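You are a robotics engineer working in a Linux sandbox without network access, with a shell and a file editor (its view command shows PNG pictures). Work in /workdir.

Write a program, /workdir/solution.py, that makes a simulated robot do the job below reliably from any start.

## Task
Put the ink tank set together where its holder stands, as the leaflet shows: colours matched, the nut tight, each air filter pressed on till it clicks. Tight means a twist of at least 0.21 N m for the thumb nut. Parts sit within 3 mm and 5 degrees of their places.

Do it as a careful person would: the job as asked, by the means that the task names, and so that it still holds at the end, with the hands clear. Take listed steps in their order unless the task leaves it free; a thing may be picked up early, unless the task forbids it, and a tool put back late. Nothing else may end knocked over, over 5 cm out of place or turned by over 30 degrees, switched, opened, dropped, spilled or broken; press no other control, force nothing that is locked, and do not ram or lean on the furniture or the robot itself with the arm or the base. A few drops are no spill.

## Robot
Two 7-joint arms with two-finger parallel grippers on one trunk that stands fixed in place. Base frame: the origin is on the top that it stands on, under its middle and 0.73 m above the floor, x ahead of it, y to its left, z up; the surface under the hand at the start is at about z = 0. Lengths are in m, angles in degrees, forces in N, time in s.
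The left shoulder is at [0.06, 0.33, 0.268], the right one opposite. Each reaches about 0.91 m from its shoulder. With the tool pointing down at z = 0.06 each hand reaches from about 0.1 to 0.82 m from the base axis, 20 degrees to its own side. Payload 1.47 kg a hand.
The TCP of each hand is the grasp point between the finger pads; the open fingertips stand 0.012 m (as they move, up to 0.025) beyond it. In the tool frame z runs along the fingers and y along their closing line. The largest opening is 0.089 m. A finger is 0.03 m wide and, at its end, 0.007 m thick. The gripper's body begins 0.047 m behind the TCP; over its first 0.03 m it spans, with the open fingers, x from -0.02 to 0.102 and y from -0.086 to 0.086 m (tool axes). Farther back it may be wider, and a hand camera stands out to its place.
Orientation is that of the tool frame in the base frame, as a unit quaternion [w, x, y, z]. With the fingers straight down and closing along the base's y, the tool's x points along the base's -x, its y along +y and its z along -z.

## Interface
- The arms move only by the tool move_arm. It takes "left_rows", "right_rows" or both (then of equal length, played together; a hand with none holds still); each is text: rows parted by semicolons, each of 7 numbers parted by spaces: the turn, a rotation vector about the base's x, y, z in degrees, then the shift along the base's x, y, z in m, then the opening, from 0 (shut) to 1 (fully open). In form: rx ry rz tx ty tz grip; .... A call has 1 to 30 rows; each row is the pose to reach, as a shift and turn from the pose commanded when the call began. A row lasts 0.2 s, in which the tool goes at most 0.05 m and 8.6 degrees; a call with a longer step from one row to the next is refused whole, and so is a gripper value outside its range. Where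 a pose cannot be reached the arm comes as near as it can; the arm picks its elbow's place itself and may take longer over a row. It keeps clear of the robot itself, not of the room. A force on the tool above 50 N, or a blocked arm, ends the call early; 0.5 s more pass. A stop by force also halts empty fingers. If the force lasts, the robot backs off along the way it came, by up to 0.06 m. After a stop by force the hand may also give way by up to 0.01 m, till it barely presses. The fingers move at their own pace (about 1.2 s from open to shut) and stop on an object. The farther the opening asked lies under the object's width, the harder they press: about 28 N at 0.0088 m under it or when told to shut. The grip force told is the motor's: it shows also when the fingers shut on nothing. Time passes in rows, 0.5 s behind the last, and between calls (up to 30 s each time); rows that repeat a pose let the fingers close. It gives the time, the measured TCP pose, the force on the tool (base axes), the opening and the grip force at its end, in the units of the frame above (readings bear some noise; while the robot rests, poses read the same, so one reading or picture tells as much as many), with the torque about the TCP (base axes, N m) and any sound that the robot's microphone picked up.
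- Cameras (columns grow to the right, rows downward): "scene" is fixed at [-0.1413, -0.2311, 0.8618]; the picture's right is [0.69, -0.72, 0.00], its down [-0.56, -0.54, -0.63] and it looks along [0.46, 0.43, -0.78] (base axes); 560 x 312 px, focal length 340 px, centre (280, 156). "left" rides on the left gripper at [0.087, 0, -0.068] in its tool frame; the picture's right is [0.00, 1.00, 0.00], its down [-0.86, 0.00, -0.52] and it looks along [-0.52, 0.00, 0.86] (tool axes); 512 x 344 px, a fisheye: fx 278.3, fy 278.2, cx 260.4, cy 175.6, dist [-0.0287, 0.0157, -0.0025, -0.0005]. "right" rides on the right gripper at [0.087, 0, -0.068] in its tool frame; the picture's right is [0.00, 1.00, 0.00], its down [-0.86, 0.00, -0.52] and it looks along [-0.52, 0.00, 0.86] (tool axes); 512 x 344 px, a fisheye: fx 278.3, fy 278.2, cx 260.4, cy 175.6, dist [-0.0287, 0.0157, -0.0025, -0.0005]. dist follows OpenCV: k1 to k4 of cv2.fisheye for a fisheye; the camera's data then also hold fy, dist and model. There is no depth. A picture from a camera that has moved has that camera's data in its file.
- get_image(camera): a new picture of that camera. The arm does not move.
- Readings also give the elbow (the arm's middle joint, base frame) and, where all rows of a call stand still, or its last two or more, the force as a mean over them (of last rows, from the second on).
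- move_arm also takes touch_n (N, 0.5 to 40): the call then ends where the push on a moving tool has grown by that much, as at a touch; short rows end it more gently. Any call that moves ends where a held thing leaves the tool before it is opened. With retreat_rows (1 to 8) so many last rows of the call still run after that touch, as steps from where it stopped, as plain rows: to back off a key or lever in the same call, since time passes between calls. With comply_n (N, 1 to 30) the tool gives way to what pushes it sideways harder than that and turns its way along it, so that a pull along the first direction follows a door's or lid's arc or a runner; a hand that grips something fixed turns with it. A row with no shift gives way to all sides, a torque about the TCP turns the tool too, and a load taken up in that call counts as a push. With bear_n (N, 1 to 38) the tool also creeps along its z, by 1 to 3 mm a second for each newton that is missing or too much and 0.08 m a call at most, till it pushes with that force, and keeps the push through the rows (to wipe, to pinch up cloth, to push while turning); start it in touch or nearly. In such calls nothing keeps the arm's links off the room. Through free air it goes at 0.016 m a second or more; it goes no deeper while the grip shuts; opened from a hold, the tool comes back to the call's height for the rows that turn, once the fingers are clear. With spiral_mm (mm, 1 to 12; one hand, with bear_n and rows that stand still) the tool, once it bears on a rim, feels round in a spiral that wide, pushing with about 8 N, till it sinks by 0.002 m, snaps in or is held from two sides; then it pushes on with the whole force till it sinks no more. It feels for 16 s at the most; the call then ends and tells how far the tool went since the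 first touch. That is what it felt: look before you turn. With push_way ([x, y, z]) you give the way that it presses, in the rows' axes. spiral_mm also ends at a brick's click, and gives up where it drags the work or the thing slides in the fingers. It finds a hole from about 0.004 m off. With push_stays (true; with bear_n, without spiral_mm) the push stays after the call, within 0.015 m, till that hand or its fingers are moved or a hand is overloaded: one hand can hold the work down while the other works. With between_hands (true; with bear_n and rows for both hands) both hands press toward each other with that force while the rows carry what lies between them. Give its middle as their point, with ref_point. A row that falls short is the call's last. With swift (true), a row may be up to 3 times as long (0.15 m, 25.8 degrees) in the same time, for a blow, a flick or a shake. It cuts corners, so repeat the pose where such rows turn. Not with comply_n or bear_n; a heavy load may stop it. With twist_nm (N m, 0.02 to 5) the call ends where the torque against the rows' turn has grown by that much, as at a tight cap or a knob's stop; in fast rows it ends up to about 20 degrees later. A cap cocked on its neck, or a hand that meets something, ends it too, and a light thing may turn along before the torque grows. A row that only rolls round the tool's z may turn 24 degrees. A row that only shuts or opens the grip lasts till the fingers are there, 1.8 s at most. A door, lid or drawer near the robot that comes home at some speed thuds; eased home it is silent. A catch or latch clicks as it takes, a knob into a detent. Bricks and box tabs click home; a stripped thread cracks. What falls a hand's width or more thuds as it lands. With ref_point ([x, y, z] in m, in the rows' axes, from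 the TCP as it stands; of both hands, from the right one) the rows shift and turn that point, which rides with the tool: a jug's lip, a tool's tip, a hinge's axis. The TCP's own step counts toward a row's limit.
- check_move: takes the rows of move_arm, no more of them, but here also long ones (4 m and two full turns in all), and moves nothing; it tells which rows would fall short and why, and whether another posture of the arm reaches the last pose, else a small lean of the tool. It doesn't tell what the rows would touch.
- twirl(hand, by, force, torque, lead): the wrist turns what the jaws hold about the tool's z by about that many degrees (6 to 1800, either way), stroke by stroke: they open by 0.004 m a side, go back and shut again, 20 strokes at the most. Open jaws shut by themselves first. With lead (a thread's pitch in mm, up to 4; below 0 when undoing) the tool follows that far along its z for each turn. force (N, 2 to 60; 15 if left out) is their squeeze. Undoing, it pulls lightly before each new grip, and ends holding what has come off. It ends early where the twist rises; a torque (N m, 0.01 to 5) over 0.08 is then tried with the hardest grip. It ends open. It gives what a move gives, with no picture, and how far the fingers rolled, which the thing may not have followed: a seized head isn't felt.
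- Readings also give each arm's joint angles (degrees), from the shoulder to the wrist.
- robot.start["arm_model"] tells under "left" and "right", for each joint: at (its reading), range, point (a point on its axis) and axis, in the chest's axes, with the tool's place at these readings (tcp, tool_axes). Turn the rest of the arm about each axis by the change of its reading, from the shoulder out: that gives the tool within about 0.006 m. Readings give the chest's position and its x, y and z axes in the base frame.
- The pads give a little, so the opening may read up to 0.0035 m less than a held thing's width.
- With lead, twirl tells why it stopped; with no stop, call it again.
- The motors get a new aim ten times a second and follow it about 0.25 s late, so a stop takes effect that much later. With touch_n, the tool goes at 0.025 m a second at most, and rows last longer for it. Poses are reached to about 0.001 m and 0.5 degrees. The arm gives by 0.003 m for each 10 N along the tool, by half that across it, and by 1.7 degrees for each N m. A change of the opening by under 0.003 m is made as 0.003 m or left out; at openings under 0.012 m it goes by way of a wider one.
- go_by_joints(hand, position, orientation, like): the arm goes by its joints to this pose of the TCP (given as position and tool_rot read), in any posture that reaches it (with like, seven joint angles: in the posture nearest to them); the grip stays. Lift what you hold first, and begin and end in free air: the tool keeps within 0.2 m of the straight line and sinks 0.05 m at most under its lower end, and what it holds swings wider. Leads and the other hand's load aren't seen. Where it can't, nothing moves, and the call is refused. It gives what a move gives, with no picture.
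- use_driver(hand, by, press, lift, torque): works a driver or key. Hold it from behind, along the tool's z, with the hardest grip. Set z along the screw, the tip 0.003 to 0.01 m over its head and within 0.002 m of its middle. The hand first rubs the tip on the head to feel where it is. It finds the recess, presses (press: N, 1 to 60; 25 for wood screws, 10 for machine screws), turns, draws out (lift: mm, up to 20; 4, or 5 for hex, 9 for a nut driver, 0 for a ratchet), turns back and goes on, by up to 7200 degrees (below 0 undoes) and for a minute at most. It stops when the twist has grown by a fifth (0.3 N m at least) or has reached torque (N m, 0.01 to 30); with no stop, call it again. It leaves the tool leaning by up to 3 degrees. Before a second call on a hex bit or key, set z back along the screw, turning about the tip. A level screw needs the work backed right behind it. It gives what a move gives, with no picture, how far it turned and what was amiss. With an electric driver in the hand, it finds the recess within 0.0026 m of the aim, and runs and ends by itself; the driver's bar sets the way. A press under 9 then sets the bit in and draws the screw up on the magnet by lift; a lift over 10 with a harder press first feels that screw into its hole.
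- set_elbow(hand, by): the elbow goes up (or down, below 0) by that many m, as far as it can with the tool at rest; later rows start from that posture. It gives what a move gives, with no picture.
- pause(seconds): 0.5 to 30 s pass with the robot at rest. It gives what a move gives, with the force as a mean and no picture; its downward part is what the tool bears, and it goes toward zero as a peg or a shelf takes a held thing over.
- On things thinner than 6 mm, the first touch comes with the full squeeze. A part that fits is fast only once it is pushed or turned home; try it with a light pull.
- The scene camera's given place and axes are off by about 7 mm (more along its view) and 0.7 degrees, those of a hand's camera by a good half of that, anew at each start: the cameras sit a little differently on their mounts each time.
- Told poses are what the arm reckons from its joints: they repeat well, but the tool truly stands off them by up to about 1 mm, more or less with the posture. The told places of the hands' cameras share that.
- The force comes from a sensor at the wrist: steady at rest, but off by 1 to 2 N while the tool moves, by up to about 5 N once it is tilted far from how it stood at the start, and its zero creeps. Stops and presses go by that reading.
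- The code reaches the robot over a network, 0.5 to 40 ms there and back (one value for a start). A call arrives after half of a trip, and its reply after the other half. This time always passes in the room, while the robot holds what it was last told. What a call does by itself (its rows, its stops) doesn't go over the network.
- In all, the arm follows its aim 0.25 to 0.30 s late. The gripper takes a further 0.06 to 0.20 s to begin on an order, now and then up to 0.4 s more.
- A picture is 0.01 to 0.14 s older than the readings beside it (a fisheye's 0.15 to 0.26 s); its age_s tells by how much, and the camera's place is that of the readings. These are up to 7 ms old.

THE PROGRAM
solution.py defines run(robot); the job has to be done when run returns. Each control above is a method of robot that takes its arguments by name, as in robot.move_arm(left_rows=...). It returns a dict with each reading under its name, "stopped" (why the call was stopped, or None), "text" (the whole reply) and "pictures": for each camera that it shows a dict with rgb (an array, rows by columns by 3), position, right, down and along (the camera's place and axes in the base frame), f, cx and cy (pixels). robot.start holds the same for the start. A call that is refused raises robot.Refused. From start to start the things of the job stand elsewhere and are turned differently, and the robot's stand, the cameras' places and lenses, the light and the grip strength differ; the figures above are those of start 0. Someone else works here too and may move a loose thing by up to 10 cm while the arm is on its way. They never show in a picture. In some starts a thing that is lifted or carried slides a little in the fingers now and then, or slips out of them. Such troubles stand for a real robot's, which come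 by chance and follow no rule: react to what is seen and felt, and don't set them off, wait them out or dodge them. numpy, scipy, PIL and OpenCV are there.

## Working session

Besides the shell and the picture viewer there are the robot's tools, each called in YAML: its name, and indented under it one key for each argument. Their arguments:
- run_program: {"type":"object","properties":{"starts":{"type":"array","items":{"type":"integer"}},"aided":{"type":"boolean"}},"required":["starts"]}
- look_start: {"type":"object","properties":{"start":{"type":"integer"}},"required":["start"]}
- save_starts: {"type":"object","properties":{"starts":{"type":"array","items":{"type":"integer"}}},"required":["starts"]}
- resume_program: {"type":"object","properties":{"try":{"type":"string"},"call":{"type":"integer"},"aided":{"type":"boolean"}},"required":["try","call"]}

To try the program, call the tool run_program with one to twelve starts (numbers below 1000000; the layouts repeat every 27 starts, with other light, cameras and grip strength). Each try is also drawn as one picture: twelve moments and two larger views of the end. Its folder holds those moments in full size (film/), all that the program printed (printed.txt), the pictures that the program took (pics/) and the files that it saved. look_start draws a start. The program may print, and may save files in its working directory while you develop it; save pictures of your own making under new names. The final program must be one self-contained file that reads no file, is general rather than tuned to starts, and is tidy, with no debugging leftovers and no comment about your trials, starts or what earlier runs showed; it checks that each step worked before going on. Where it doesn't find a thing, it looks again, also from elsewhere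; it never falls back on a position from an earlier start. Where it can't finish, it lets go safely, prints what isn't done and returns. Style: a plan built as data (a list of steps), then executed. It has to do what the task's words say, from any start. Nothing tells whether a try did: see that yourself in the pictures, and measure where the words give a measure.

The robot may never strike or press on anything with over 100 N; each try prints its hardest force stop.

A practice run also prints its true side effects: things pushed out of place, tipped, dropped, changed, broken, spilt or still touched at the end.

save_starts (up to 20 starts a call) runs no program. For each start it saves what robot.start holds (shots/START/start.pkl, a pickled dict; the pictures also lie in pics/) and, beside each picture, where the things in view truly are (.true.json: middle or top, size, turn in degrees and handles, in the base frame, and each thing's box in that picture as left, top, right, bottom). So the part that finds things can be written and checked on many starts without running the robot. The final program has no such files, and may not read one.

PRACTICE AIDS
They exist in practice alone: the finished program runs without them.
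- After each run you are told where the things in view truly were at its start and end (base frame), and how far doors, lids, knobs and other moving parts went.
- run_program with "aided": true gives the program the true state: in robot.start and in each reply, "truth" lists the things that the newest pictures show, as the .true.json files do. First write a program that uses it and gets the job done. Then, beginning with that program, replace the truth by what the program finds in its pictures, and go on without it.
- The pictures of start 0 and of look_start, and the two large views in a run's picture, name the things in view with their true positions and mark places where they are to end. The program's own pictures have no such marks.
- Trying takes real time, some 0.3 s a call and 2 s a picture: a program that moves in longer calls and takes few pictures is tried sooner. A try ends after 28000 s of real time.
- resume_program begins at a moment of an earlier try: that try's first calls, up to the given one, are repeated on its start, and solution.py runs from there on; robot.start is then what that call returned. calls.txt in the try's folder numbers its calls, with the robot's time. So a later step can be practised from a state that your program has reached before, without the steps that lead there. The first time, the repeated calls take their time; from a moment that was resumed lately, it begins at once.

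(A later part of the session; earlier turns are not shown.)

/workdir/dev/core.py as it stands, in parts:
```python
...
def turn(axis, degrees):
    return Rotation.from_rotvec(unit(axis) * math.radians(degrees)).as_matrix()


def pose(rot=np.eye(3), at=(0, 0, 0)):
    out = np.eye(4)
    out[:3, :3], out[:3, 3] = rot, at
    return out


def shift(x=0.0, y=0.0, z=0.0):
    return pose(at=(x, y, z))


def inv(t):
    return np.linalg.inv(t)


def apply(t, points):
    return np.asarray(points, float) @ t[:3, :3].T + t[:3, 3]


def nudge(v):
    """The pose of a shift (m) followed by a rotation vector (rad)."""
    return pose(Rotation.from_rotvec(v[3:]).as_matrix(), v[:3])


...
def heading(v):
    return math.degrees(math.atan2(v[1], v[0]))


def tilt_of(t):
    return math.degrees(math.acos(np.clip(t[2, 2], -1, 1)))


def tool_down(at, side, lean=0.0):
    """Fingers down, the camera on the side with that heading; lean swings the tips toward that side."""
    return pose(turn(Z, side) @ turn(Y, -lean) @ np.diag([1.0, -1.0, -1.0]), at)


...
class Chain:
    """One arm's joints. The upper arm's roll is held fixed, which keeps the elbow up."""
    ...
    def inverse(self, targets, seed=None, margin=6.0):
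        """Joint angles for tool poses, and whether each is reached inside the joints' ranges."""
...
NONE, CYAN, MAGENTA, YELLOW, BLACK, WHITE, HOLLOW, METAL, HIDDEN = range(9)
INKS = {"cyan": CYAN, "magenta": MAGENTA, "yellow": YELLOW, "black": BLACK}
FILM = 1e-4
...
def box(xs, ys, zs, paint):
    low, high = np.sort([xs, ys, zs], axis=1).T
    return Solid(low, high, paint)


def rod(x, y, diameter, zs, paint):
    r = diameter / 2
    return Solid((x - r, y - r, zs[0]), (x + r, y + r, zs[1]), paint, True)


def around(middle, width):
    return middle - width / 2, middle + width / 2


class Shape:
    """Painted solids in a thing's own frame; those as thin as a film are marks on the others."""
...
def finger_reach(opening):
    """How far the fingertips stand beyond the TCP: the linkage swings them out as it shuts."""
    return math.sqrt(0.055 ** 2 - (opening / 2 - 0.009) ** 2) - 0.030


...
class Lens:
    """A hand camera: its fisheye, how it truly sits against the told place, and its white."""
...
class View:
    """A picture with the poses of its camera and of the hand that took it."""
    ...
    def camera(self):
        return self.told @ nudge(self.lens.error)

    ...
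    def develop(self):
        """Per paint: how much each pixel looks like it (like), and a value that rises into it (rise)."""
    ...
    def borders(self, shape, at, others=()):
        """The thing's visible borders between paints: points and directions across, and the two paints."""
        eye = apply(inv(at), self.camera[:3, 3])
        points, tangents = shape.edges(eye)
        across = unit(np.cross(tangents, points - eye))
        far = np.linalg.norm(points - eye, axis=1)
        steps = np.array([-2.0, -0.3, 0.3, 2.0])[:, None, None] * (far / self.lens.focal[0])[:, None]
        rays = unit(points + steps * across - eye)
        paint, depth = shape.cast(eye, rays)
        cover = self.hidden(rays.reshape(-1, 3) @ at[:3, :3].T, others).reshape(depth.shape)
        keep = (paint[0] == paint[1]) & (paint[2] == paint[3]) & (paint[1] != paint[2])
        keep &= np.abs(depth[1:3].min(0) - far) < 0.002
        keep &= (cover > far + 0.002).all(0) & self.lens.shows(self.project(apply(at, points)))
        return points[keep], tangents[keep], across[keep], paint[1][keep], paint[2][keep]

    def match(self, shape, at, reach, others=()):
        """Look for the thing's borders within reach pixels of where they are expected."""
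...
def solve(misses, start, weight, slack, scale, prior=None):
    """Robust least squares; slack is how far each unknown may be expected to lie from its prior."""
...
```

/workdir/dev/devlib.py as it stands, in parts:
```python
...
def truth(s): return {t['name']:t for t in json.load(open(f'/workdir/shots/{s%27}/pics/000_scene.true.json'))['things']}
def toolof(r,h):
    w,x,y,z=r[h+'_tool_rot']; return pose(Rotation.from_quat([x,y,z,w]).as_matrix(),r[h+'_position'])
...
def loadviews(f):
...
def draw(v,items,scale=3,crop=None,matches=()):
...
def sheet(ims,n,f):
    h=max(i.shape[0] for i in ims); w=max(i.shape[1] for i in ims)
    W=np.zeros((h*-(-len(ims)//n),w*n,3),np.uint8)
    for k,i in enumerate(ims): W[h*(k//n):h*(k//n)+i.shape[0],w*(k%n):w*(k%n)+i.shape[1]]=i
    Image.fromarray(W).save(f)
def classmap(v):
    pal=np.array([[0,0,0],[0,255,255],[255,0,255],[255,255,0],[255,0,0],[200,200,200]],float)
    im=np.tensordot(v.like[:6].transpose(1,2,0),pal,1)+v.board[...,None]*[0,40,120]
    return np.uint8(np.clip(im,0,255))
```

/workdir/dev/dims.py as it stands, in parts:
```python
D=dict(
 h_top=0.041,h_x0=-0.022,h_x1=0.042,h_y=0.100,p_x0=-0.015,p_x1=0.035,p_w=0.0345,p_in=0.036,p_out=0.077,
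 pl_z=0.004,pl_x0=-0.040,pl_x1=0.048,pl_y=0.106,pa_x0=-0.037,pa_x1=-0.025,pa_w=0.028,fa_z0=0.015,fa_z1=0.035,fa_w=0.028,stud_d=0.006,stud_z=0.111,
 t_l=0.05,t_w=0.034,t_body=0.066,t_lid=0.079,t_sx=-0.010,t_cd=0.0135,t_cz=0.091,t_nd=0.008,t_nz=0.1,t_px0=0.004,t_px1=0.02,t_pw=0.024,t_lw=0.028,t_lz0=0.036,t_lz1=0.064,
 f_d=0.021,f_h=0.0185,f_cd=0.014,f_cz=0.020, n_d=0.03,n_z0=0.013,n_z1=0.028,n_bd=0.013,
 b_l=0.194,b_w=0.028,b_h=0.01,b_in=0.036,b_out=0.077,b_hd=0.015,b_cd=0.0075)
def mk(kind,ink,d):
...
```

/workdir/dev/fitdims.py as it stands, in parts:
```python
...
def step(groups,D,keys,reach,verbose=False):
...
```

View /tmp/m0.png

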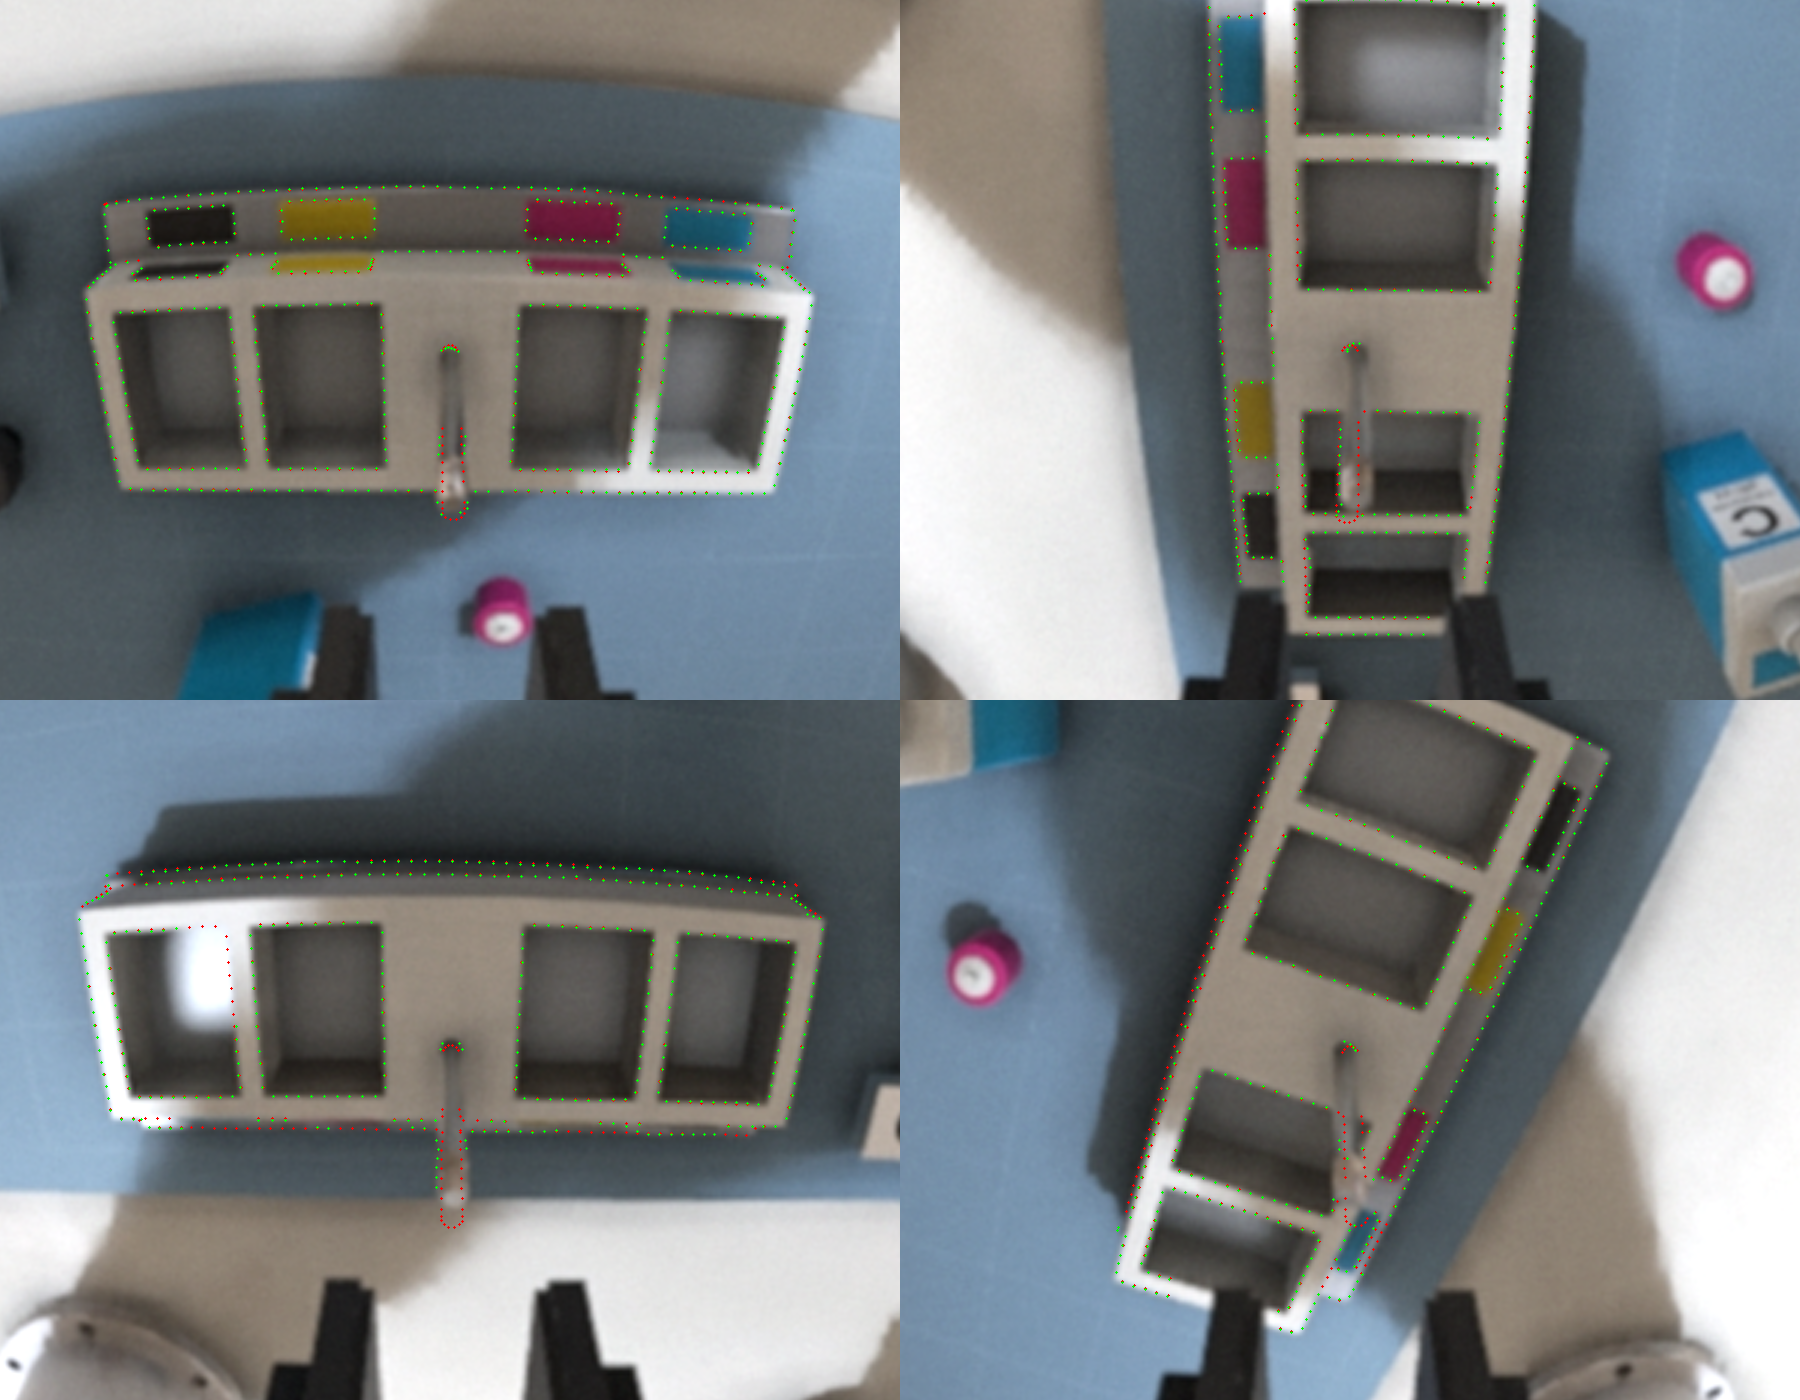

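```bash
cd /workdir/dev; cat > fitdims2.py <<'EOF'
from fitdims import *
D.update({'h_top': 0.0366, 'h_x0': -0.02142, 'h_x1': 0.04474, 'h_y': 0.10316, 'p_x0': -0.01403, 'p_x1': 0.0373, 'p_w': 0.03534, 'p_in': 0.03606, 'p_out': 0.07808, 'pa_x0': -0.03723, 'pa_x1': -0.02557, 'pa_w': 0.02773, 'fa_z0': 0.0155, 'fa_z1': 0.031, 'fa_w': 0.02797, 'pl_x0': -0.04009,'pl_z':0.009,'b_out':0.078})
errs=pickle.load(open('errs.pkl','rb'))
groups=[]
for s in (0,4,7,8,11,13,14,15,16,17,24,26):
    V,lens=loadviews(f'../runs/006_start{s}/log.pkl'); T=truth(s); c=T['tank holder']['centre']
    if s==0:
        for e in pickle.load(open('../runs/004_start0/log.pkl','rb'))[11:31]:
            v=View(e['pic'],lens['right'],toolof(e['read'],'right'),0.0888); v.hand='right'; v.tag='close'; V.append(v)
    for h in lens:
        vs=[v for v in V if v.hand==h]
        for v in vs: v.like=None
        lens[h].error=errs[s,h]-0.005*np.array([0,-.52,.86,0,0,0])
        items=[dict(kind='holder',ink=0,at=shift(c[0]-0.0036,c[1],0.009),views=vs,slack=[.01,.01,.0001,.0001,.0001,.03])]
        for n,t in T.items():
            if t['tilt']!=0: continue
            kind='tank' if 'ink' in n else 'filter' if 'filter' in n else 'nut' if 'nut' in n else 'bar' if 'bar' in n else None
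            if not kind: continue
            at=pose(turn(Z,t['yaw']+90),[*t['centre'][:2],t['foot_top_z'][0]])
            near=[v for v in vs if np.linalg.norm(v.camera[:3,3]-t['centre'])<0.3]
            if s==0 and n in('magenta ink tank',): near=[v for v in near if v.tag!='close']
            if near: items.append(dict(name=n,kind=kind,ink=INKS.get(n.split()[0],0),at=at,views=near,slack=[.002,.002,.00002,.0001,.0001,.01]))
        groups.append(dict(s=s,h=h,lens=lens[h],items=items))
keys=[k for k in D if k not in ('stud_d','stud_z','pl_x1','pl_y','t_nz')]
for reach in (4,): step(groups,D,[],reach)
for reach in (4,3,2,2,2): step(groups,D,keys,reach)
print({k:round(float(D[k]),5) for k in D})
E=np.array([g['lens'].error for g in groups])*1000; print('mean',E.mean(0),'std',E.std(0))
g=groups[1]; print(g['lens'].error*1000)
pickle.dump(({(g['s'],g['h']):g['lens'].error for g in groups},D),open('errs2.pkl','wb'))
ims=[]
for it in g['items']:
    at=it['at']@nudge(it['x']); sh=mk(it['kind'],it['ink'],D)
    print(it.get('name'),it['x']*1000)
    if it.get('name') in('cyan ink tank','thumb nut','yellow air filter','clamp bar'):
        o=np.argsort([np.linalg.norm(v.camera[:3,3]-apply(at,sh.middle)) for v in it['views']])[:4]
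        ims+=[draw(it['views'][i],[(sh,at)],{'tank':2,'bar':2}.get(it['kind'],5),(apply(at,sh.middle),(400,340)),[it['m'][i]]) for i in o]
sheet(ims,4,'/tmp/m0.png')
EOF
time python3 fitdims2.py
```

```text
reach 4 n 78808 median|r| 0.476
reach 4 n 78975 median|r| 0.259
reach 3 n 77713 median|r| 0.202
reach 2 n 76968 median|r| 0.189
reach 2 n 77122 median|r| 0.186
reach 2 n 77282 median|r| 0.185
{'h_top': 0.03516, 'h_x0': -0.02036, 'h_x1': 0.04576, 'h_y': 0.10311, 'p_x0': -0.01297, 'p_x1': 0.03831, 'p_w': 0.0353, 'p_in': 0.03604, 'p_out': 0.07803, 'pl_z': 0.00758, 'pl_x0': -0.03891, 'pl_x1': 0.048, 'pl_y': 0.106, 'pa_x0': -0.03617, 'pa_x1': -0.02451, 'pa_w': 0.02771, 'fa_z0': 0.01379, 'fa_z1': 0.02937, 'fa_w': 0.02791, 'stud_d': 0.006, 'stud_z': 0.111, 't_l': 0.04906, 't_w': 0.03284, 't_body': 0.06435, 't_lid': 0.07956, 't_sx': -0.0098, 't_cd': 0.01436, 't_cz': 0.09065, 't_nd': 0.00641, 't_nz': 0.1, 't_px0': 0.00418, 't_px1': 0.0199, 't_pw': 0.02373, 't_lw': 0.02627, 't_lz0': 0.02935, 't_lz1': 0.06404, 'f_d': 0.02051, 'f_h': 0.01618, 'f_cd': 0.01307, 'f_cz': 0.0169, 'n_d': 0.02974, 'n_z0': 0.01494, 'n_z1': 0.02623, 'n_bd': 0.01568, 'b_l': 0.19379, 'b_w': 0.028, 'b_h': 0.00955, 'b_in': 0.03597, 'b_out': 0.07799, 'b_hd': 0.0161, 'b_cd': 0.00754}
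mean [ 0.6556 -0.4278  1.8168 -2.3293  2.2861 -0.1561] std [2.8394 2.665  5.3766 3.5136 4.4339 4.1677]
[-1.8563 -3.7487 -1.3742 -8.9503 -0.6952 -9.6686]
None [-1.0354  0.4351  0.4332 -0.0103 -0.0168  0.1472]
cyan ink tank [-0.3558  0.1422  0.0273  0.0202 -0.0103  6.1161]
magenta ink tank [0. 0. 0. 0. 0. 0.]
clamp bar [ 0.0724  0.4017  0.0015  0.013  -0.0015  0.4351]
cyan air filter [-0.2407 -0.0978 -0.0013 -0.0002  0.0001 -0.0008]
magenta air filter [ 0.2359  0.5285  0.0041 -0.0004 -0.0007  0.0005]
yellow air filter [-0.1484  0.2232 -0.0017  0.0001 -0.0013 -0.0003]
black air filter [ 0.2305 -0.323   0.0004  0.0002  0.     -0.0001]
thumb nut [-0.3811  0.1817  0.0024  0.001   0.0005 -0.0016]
real	1m31.727s
user	2m49.714s
sys	0m1.396s
```

View /tmp/m0.png

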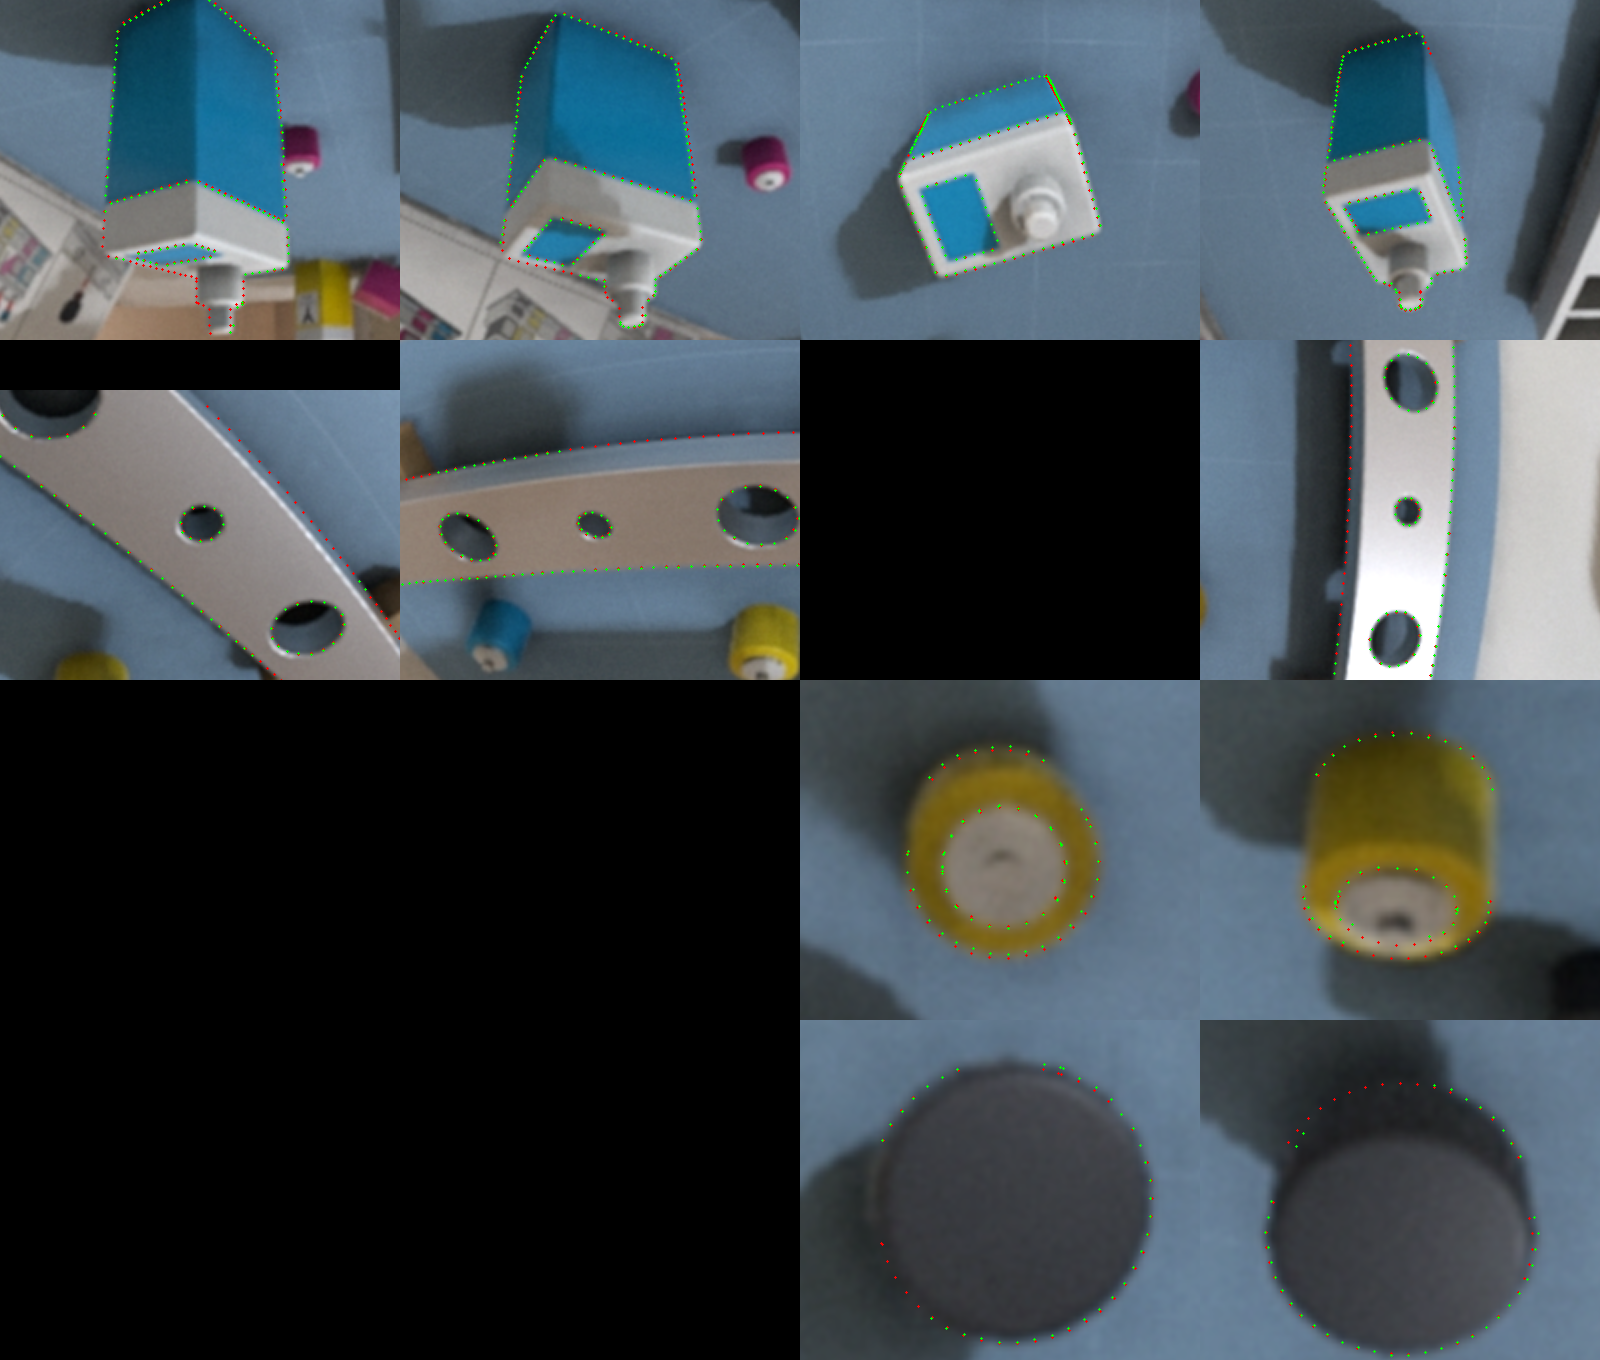

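```bash
cd /workdir/dev
cat > p3_parts.py <<'EOF'

# ---------------------------------------------------------------- the set's parts

BOARD_TOP = 0.009
POCKETS = (0.078, 0.036, -0.036, -0.078)  # along the holder, from its stud
POCKET_FLOOR, HOLDER_TOP, STUD_TOP = 0.008, 0.036, 0.1105
SPIGOT = 0.010  # ahead of a tank's middle
LID_TOP, COLLAR_TOP, NIPPLE_TOP = 0.080, 0.091, 0.100
BAR_THICK = 0.010


def holder_shape(inks=()):
    """Its origin is under the stud; x points from the coloured patches to the back."""
    solids = [box((-0.023, 0.043), around(0, 0.2062), (POCKET_FLOOR, HOLDER_TOP), WHITE),
              box((-0.0416, 0.046), around(0, 0.212), (0, POCKET_FLOOR), METAL),
              rod(0, 0, 0.007, (HOLDER_TOP, STUD_TOP), HIDDEN)]
    for y in POCKETS:
        solids.append(box(around(SPIGOT, 0.0513), around(y, 0.0353), around(HOLDER_TOP, FILM), HOLLOW))
    for y, ink in zip(POCKETS, inks):
        solids.append(box(around(-0.033, 0.0117), around(y, 0.0277), around(POCKET_FLOOR, FILM), ink))
        solids.append(box(around(-0.023, FILM), around(y, 0.0279), (0.0143, 0.0299), ink))
    return Shape(solids, 0.005)


def tank_shape(ink):
    xs, ys = around(0, 0.0493), around(0, 0.0332)
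    return Shape([box(xs, ys, (0, 0.0648), ink), box(xs, ys, (0.0648, LID_TOP), WHITE),
                  rod(-SPIGOT, 0, 0.014, (LID_TOP, COLLAR_TOP), WHITE),
                  rod(-SPIGOT, 0, 0.007, (COLLAR_TOP, NIPPLE_TOP), WHITE),
                  box((0.0042, 0.0199), around(0, 0.0237), around(LID_TOP, FILM), ink),
                  box(around(xs[0], FILM), around(0, 0.0265), (0.0297, 0.0620), WHITE)])


def bar_shape():
    """Its polished sides mirror what is round it, so only the top face is painted."""
    top = around(BAR_THICK, 2 * FILM)
    return Shape([box(around(0, 0.0279), around(0, 0.1937), (0, BAR_THICK - FILM), NONE),
                  box(around(0, 0.028), around(0, 0.1938), around(BAR_THICK, FILM), METAL),
                  rod(0, 0, 0.0075, top, HOLLOW)] + [rod(0, y, 0.016, top, HOLLOW) for y in POCKETS])


def nut_shape():
    return Shape([rod(0, 0, 0.0298, (0.0145, 0.027), BLACK), rod(0, 0, 0.014, (0, 0.0145), BLACK)], 0.002)


def filter_shape(ink):
    return Shape([rod(0, 0, 0.0206, (0, 0.0166), ink), rod(0, 0, 0.013, (0.0166, 0.0175), WHITE)], 0.002)

EOF
python3 - <<'EOF'
s=open('p4_vision.py').read()
s=s.replace("""        keep &= np.abs(depth[1:3].min(0) - far) < 0.002
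""","""        keep &= (np.abs(depth[1:3].min(0) - far) < 0.004) & (paint != HIDDEN).all(0)
""")
s+='''
def refine(shape, at, views, slack, others=(), axes=np.eye(3), reaches=(7, 4, 2.5, 2)):
    """Fit a pose to the borders in the views; also tell what share of the borders is where it should be."""
    pivot = pose(axes, apply(at, shape.middle))
    rest = inv(pivot) @ at
    x = np.zeros(6)
    for reach in reaches:
        matches = [view.match(shape, pivot @ nudge(x) @ rest, reach, others) for view in views]
        weight = np.concatenate([m.weight for m in matches])
        if len(weight) < 8:
            return at, 0.0

        def misses(trial):
            return np.concatenate([m.misses(pivot @ nudge(trial) @ rest) for m in matches])

        x = solve(misses, x, weight, slack, reach / 4)
    return pivot @ nudge(x) @ rest, weight[np.abs(misses(x)) < 1].sum() / sum(m.expected for m in matches)


def calibrate(lens, shape, at, views, others=()):
    """Fit the camera's mounting and the holder's place together to views from all sides."""
    slack = [0.004, 0.004, 0.006, 0.006, 0.006, 0.006, 0.02, 0.02, 0.0003, 0.0005, 0.0005, 0.1]
    x = np.r_[lens.error, np.zeros(6)]
    for reach in (12, 8, 5, 3, 2):
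        matches = [view.match(shape, at @ nudge(x[6:]), reach, others) for view in views]
        weight = np.concatenate([m.weight for m in matches])

        def misses(trial):
            lens.error = trial[:6]
            return np.concatenate([m.misses(at @ nudge(trial[6:])) for m in matches])

        x = solve(misses, x, 0.1 * weight, slack, reach / 4)
    return at @ nudge(x[6:]), weight[np.abs(misses(x)) < 1].sum() / max(1, sum(m.expected for m in matches))

'''
open('p4_vision.py','w').write(s)
EOF
cat > mk.sh <<'EOF'
cd /workdir/dev; cat p[0-9]*.py > core.py
if [ -n "$1" ]; then cat core.py $1 > ../solution.py; fi
EOF
cat > x1.py <<'EOF'
import pickle
LOG=[]
OUT=open('log.txt','w')
def say(*a): print(*a,file=OUT,flush=True)
np.set_printoptions(precision=4,suppress=True,linewidth=200)
class H:
    def __init__(s,robot,h):
        s.r,s.h=robot,h; s.ch=Chain(robot.start,h); s.lens=Lens(robot.start['pictures'][h]); s.g=1; s.read(robot.start)
    def read(s,o,tag=None):
        w,x,y,z=o[s.h+'_tool_rot']; s.T=pose(Rotation.from_quat([x,y,z,w]).as_matrix(),o[s.h+'_position']); s.op=o[s.h+'_opening']; s.o=o
        if tag:
            extra={k:v for k,v in o.items() if not k.startswith(('left','right','chest','truth','pictures','text','clock'))}
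            say(tag,'t',o['clock'],s.T[:3,3],'F',o[s.h+'_ft_force'],'M',o[s.h+'_wrist_torque'],'op',s.op,o[s.h+'_grip_force'],extra,[l for l in o['text'].split('\n') if not l.startswith(('left_','right_','chest','clock','left joints','right joints'))])
        return o
    def goj(s,T):
        q,ok=s.ch.inverse(T); x,y,z,w=Rotation.from_matrix(T[:3,:3]).as_quat()
        s.read(s.r.go_by_joints(hand=s.h,position=list(T[:3,3]),orientation=[w,x,y,z],like=list(q[0])))
    def move(s,T=None,g=None,step=0.02,hold=0,tag=None,**kw):
        T=s.T if T is None else T
        if g is not None: s.g=g
        rv=Rotation.from_matrix(T[:3,:3]@s.T[:3,:3].T).as_rotvec(degrees=True); d=T[:3,3]-s.T[:3,3]
        n=max(1,math.ceil(np.linalg.norm(d)/step),math.ceil(np.linalg.norm(rv)/6))
        fr=[(i+1)/n for i in range(n)]+[1]*hold
        return s.read(s.r.move_arm(**{s.h+'_rows':';'.join(' '.join('%.5f'%v for v in [*(rv*f),*(d*f),s.g]) for f in fr)},**kw),tag)
    def look(s,tag):
        o=s.read(s.r.pause(seconds=0.5)); p=s.r.get_image(camera=s.h)['pictures'][s.h]
        LOG.append(dict(cam=s.h,tag=tag,read={k:v for k,v in o.items() if k not in('pictures','truth')},pic=p,err=s.lens.error.copy())); pickle.dump(LOG,open('log.pkl','wb'))
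        return View(p,s.lens,s.T,s.op)
    def polar(s,az,r,z):
        c=s.ch.shoulder; return tool_down([c[0]+r*math.cos(math.radians(az)),c[1]+r*math.sin(math.radians(az)),z],az)
    def side(s,at,sides):
        Ts=[tool_down(at,a) for a in sides]; q,ok=s.ch.inverse(np.array(Ts)); return Ts[np.argmin(np.abs(q[:,6])+1000*~ok)]
REST=[.01,.01,.0005,.002,.002,.2]
def run(robot):
    L,R=H(robot,'left'),H(robot,'right')
    T={t['name']:t for t in robot.start['truth']}
    def tp(n): t=T[n]; return pose(turn(Z,t['yaw']+90),[*t['centre'][:2],t['foot_top_z'][0]])
    hs=holder_shape([CYAN,MAGENTA,YELLOW,BLACK]); H0=shift(0.26,0.175,0.009)
    def calib(A,sides):
        A.move(g=0.25); vs=[]
        for side,lean in sides:
            A.goj(tool_down([0.265,0.175,0.18],side,lean)@shift(0,0,0)); vs.append(A.look('cal'))
        px=np.vstack([v.raw[:200].reshape(-1,3) for v in vs]).astype(float); lum=px.sum(1); top=px[(lum>np.percentile(lum,85))&(px.max(1)<250)]
        A.lens.white=np.median(top/top.sum(1,keepdims=True),0)*np.percentile(lum,94)
        for v in vs: v.develop()
        at,q=calibrate(A.lens,hs,H0,vs); say('calib',A.h,A.lens.error*1000,at[:3,3],heading(at[:3,0]),q); return at
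    def pick(A,name,shape,sides,tipz,width,tag):
        at=tp(name); w=width+0.02
        G=lambda at,dz: A.side(apply(at,[0,0,tipz+finger_reach(width)+dz]),[heading(at[:3,0])+a for a in sides])
        A.goj(G(at,0.13)); A.move(G(at,0.08),g=w/0.0888,hold=3); v=A.look('pre '+name)
        at,q=refine(shape,at,[v],REST); say('pre',name,at[:3,3],heading(at[:3,0]),q)
        A.move(G(at,0.01)); A.move(G(at,0),tag='at'); A.move(g=0,tag='shut'); held=inv(A.T)@at
        A.move(shift(z=0.03)@A.T,step=0.01); A.move(shift(z=0.11)@A.T,tag='lifted'); return held
    def inhand(A,v,shape,held):
        at,q=refine(shape,A.T@held,[v],[.003,.001,.001,.01,.05,.01],axes=A.T[:3,:3]); d=inv(A.T)@at
        say(' inhand shift',(apply(d,shape.middle)-apply(held,shape.middle))*1000,'rot',Rotation.from_matrix(d[:3,:3]@held[:3,:3].T).as_rotvec(degrees=True),q); return d
    R.goj(R.polar(0,.35,.3))
    HL=calib(L,((90,0),(0,25),(-90,0),(-170,0)))
    placed=[]
    for (n,ink),y in zip(INKS.items(),POCKETS):
        sh=tank_shape(ink); held=pick(L,n+' ink tank',sh,(90,-90),0.052,0.05,n)
        goal=HL@shift(SPIGOT,y,POCKET_FLOOR)
        L.goj(shift(z=0.125)@goal@inv(held)); L.move(shift(z=0.036)@goal@inv(held)); v=L.look('hover '+n)
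        held=inhand(L,v,sh,held)
        h2,q=refine(hs,HL,[v],[.002,.002,.0003,.001,.001,.003],placed+[(sh,L.T@held)],reaches=(4,2.5,2)); say(' holder',(h2[:3,3]-HL[:3,3])*1000,heading(h2[:3,0]),q)
        goal=h2@shift(SPIGOT,y,POCKET_FLOOR)
        L.move(shift(z=0.032)@goal@inv(held),tag='over')
        L.move(shift(z=-0.004)@goal@inv(held),step=0.004,touch_n=6,tag='insert'); say(' height over floor',(L.T@held)[2,3]-goal[2,3])
        if (L.T@held)[2,3]-goal[2,3]>0.01:
            L.move(hold=3,bear_n=10,spiral_mm=4,tag='spiral'); say(' height over floor',(L.T@held)[2,3]-goal[2,3])
        L.move(g=0.062/0.0888,tag='open'); L.move(shift(z=0.05)@L.T); v=L.look('after '+n)
        at,q=refine(sh,goal,[v],[.002,.002,.003,.02,.02,.02],placed); say(' seated',(at[:3,3]-goal[:3,3])*1000,tilt_of(at),q)
        placed.append((sh,goal)); L.move(shift(z=0.09)@L.T)
    L.goj(L.polar(10,.35,.3)); L.goj(L.polar(55,.35,.3))
    R.goj(R.polar(50,.45,.3))
    HR=calib(R,((180,0),(90,25),(0,0),(-70,0)))
    sh=bar_shape(); held=pick(R,'clamp bar',sh,(90,-90),-0.004,0.028,'bar')
    goal=HR@shift(0,0,POCKET_FLOOR+LID_TOP)
    R.goj(shift(z=0.06)@goal@inv(held)); R.move(shift(z=0.03)@goal@inv(held)); v=R.look('hover bar'); held=inhand(R,v,sh,held)
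    R.move(shift(z=0.027)@goal@inv(held),tag='over')
    R.move(shift(z=-0.004)@goal@inv(held),step=0.003,touch_n=6,tag='insert'); say(' height',(R.T@held)[2,3]-goal[2,3])
    if (R.T@held)[2,3]-goal[2,3]>0.003:
        R.move(hold=3,bear_n=10,spiral_mm=4,tag='spiral'); say(' height',(R.T@held)[2,3]-goal[2,3])
    R.move(g=0.04/0.0888,tag='open'); R.move(shift(z=0.05)@R.T); v=R.look('after bar')
    at,q=refine(sh,goal,[v],[.002,.002,.003,.02,.02,.02]); say(' seated',(at[:3,3]-goal[:3,3])*1000,tilt_of(at),q)
    sh=nut_shape(); held=pick(R,'thumb nut',sh,(0,60,120,180,240,300),0.015,0.03,'nut')
    goal=HR@shift(0,0,STUD_TOP); G=lambda dz:tool_down(goal[:3,3]+dz*Z,90)@inv(pose(at=held[:3,3]))
    R.goj(G(0.04)); R.move(G(0.006)); v=R.look('hover nut'); held=inhand(R,v,sh,held)
    R.move(G(0.004),tag='over'); R.move(G(-0.015),step=0.002,touch_n=4,tag='touch'); say(' height over stud top',(R.T@held)[2,3]-goal[2,3])
    R.move(hold=3,bear_n=6,spiral_mm=3,tag='spiral'); say(' height over stud top',(R.T@held)[2,3]-goal[2,3])
    R.look('nut on')
    for k in range(4):
        o=R.read(robot.twirl(hand='right',by=1080,lead=1.0,torque=0.3,force=20),'twirl'); say(' height over stud top',(R.T@held)[2,3]-goal[2,3]); R.look('twirl')
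        if 'tight' in o['text'] or 'rose' in o['text'] or o['stopped']: break
    R.g=R.op/0.0888; R.move(shift(z=0.05)@R.T); R.look('after nut')
    for (n,ink),y in zip(INKS.items(),POCKETS):
        sh=filter_shape(ink); R.move(shift(z=0.05)@R.T); held=pick(R,n+' air filter',sh,(0,60,120,180,240,300),0.003,0.021,n)
        goal=HR@shift(0,y,POCKET_FLOOR+NIPPLE_TOP); G=lambda dz:tool_down(goal[:3,3]+dz*Z,90)@inv(pose(at=held[:3,3]))
        R.goj(G(0.05)); R.move(G(0.008)); v=R.look('hover '+n+' filter'); held=inhand(R,v,sh,held)
        R.move(G(0.003),tag='over'); R.move(G(-0.015),step=0.002,touch_n=4,tag='touch'); say(' height over nipple top',(R.T@held)[2,3]-goal[2,3])
        R.move(hold=3,bear_n=25,spiral_mm=3,tag='spiral'); say(' height over nipple top',(R.T@held)[2,3]-goal[2,3])
        v=R.look('pressed'); inhand(R,v,sh,held)
        R.move(g=0.032/0.0888,tag='open'); R.move(shift(z=0.05)@R.T); v=R.look('after '+n+' filter')
    R.move(shift(z=0.05)@R.T); R.goj(tool_down([0.24,0.175,0.2],180)); R.look('end')
EOF
sh mk.sh x1.py
```

```text
(no output)
```

run_program:
  starts: [9,3]
  aided: true

```text
start 9: the program ran to its end; ended at 523 s after 255 calls; force stops 1, the hardest at 66 N; side effects: none; picture: runs/007_start9/film.png
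truly, at the start (base frame, m): cyan ink tank middle [0.386, 0.23, 0.059], turned -96.0 degrees; magenta ink tank middle [0.204, 0.517, 0.059], turned 4.0 degrees; yellow ink tank middle [0.357, 0.4, 0.059], turned 111.0 degrees; black ink tank middle [0.269, 0.475, 0.059], turned 1.0 degrees; clamp bar middle [0.232, -0.065, 0.026], turned -90.0 degrees; cyan air filter middle [0.28, -0.174, 0.02], turned -40.0 degrees; magenta air filter middle [0.394, 0.124, 0.02], turned -136.0 degrees; yellow air filter middle [0.175, -0.005, 0.011], turned 66.0 degrees; black air filter middle [0.459, -0.051, 0.02], turned -162.0 degrees; thumb nut middle [0.127, 0.108, 0.014], turned -103.0 degrees; leaflet middle [0.635, 0.175, 0.133], turned -90.0 degrees; blue project board middle [0.355, 0.175, 0.011], turned -90.0 degrees; tank holder middle [0.262, 0.175, 0.064], turned -90.0 degrees
truly, at the end (base frame, m): cyan ink tank middle [0.27, 0.253, 0.067], turned -90.0 degrees; magenta ink tank middle [0.27, 0.211, 0.067], turned -90.0 degrees; yellow ink tank middle [0.27, 0.14, 0.067], turned -90.0 degrees; black ink tank middle [0.27, 0.097, 0.067], turned -90.0 degrees; clamp bar middle [0.26, 0.176, 0.102], turned -90.0 degrees; cyan air filter middle [0.26, 0.253, 0.121], turned -4.0 degrees; magenta air filter middle [0.26, 0.211, 0.121], turned -119.0 degrees; yellow air filter middle [0.146, 0.014, 0.01], turned 136.0 degrees; black air filter middle [0.26, 0.097, 0.121], turned -121.0 degrees; thumb nut middle [0.26, 0.175, 0.121], turned -149.0 degrees; tank holder middle [0.262, 0.175, 0.064], turned -90.0 degrees; blue project board middle [0.355, 0.175, 0.011], turned -90.0 degrees; leaflet middle [0.635, 0.175, 0.133], turned -90.0 degrees

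start 3: the program ran to its end; ended at 525 s after 256 calls; force stops 0; side effects: none; picture: runs/007_start3/film.png
truly, at the start (base frame, m): cyan ink tank middle [0.424, 0.219, 0.059], turned -98.0 degrees; magenta ink tank middle [0.265, 0.497, 0.059], turned 1.0 degrees; yellow ink tank middle [0.393, 0.457, 0.059], turned 34.0 degrees; black ink tank middle [0.222, 0.378, 0.059], turned -78.0 degrees; clamp bar middle [0.232, -0.065, 0.026], turned -90.0 degrees; cyan air filter middle [0.29, -0.148, 0.02], turned -27.0 degrees; magenta air filter middle [0.381, -0.034, 0.02], turned 79.0 degrees; yellow air filter middle [0.142, -0.023, 0.011], turned -156.0 degrees; black air filter middle [0.436, -0.067, 0.02], turned 0.0 degrees; thumb nut middle [0.281, -0.079, 0.023], turned 51.0 degrees; leaflet middle [0.635, 0.175, 0.133], turned -90.0 degrees; blue project board middle [0.355, 0.175, 0.011], turned -90.0 degrees; tank holder middle [0.262, 0.175, 0.064], turned -90.0 degrees
truly, at the end (base frame, m): cyan ink tank middle [0.27, 0.253, 0.067], turned -90.0 degrees; magenta ink tank middle [0.27, 0.211, 0.067], turned -90.0 degrees; yellow ink tank middle [0.271, 0.138, 0.067], turned -90.0 degrees; black ink tank middle [0.271, 0.097, 0.067], turned -90.0 degrees; clamp bar middle [0.26, 0.174, 0.102], turned -90.0 degrees; cyan air filter middle [0.26, 0.253, 0.12], turned -7.0 degrees; magenta air filter middle [0.26, 0.211, 0.12], turned 115.0 degrees; yellow air filter middle [0.261, 0.139, 0.121], turned -123.0 degrees; black air filter middle [0.261, 0.098, 0.121], turned 60.0 degrees; thumb nut middle [0.26, 0.175, 0.121], turned 81.0 degrees; tank holder middle [0.262, 0.175, 0.064], turned -90.0 degrees; blue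 project board middle [0.355, 0.175, 0.011], turned -90.0 degrees; leaflet middle [0.635, 0.175, 0.133], turned -90.0 degrees
```

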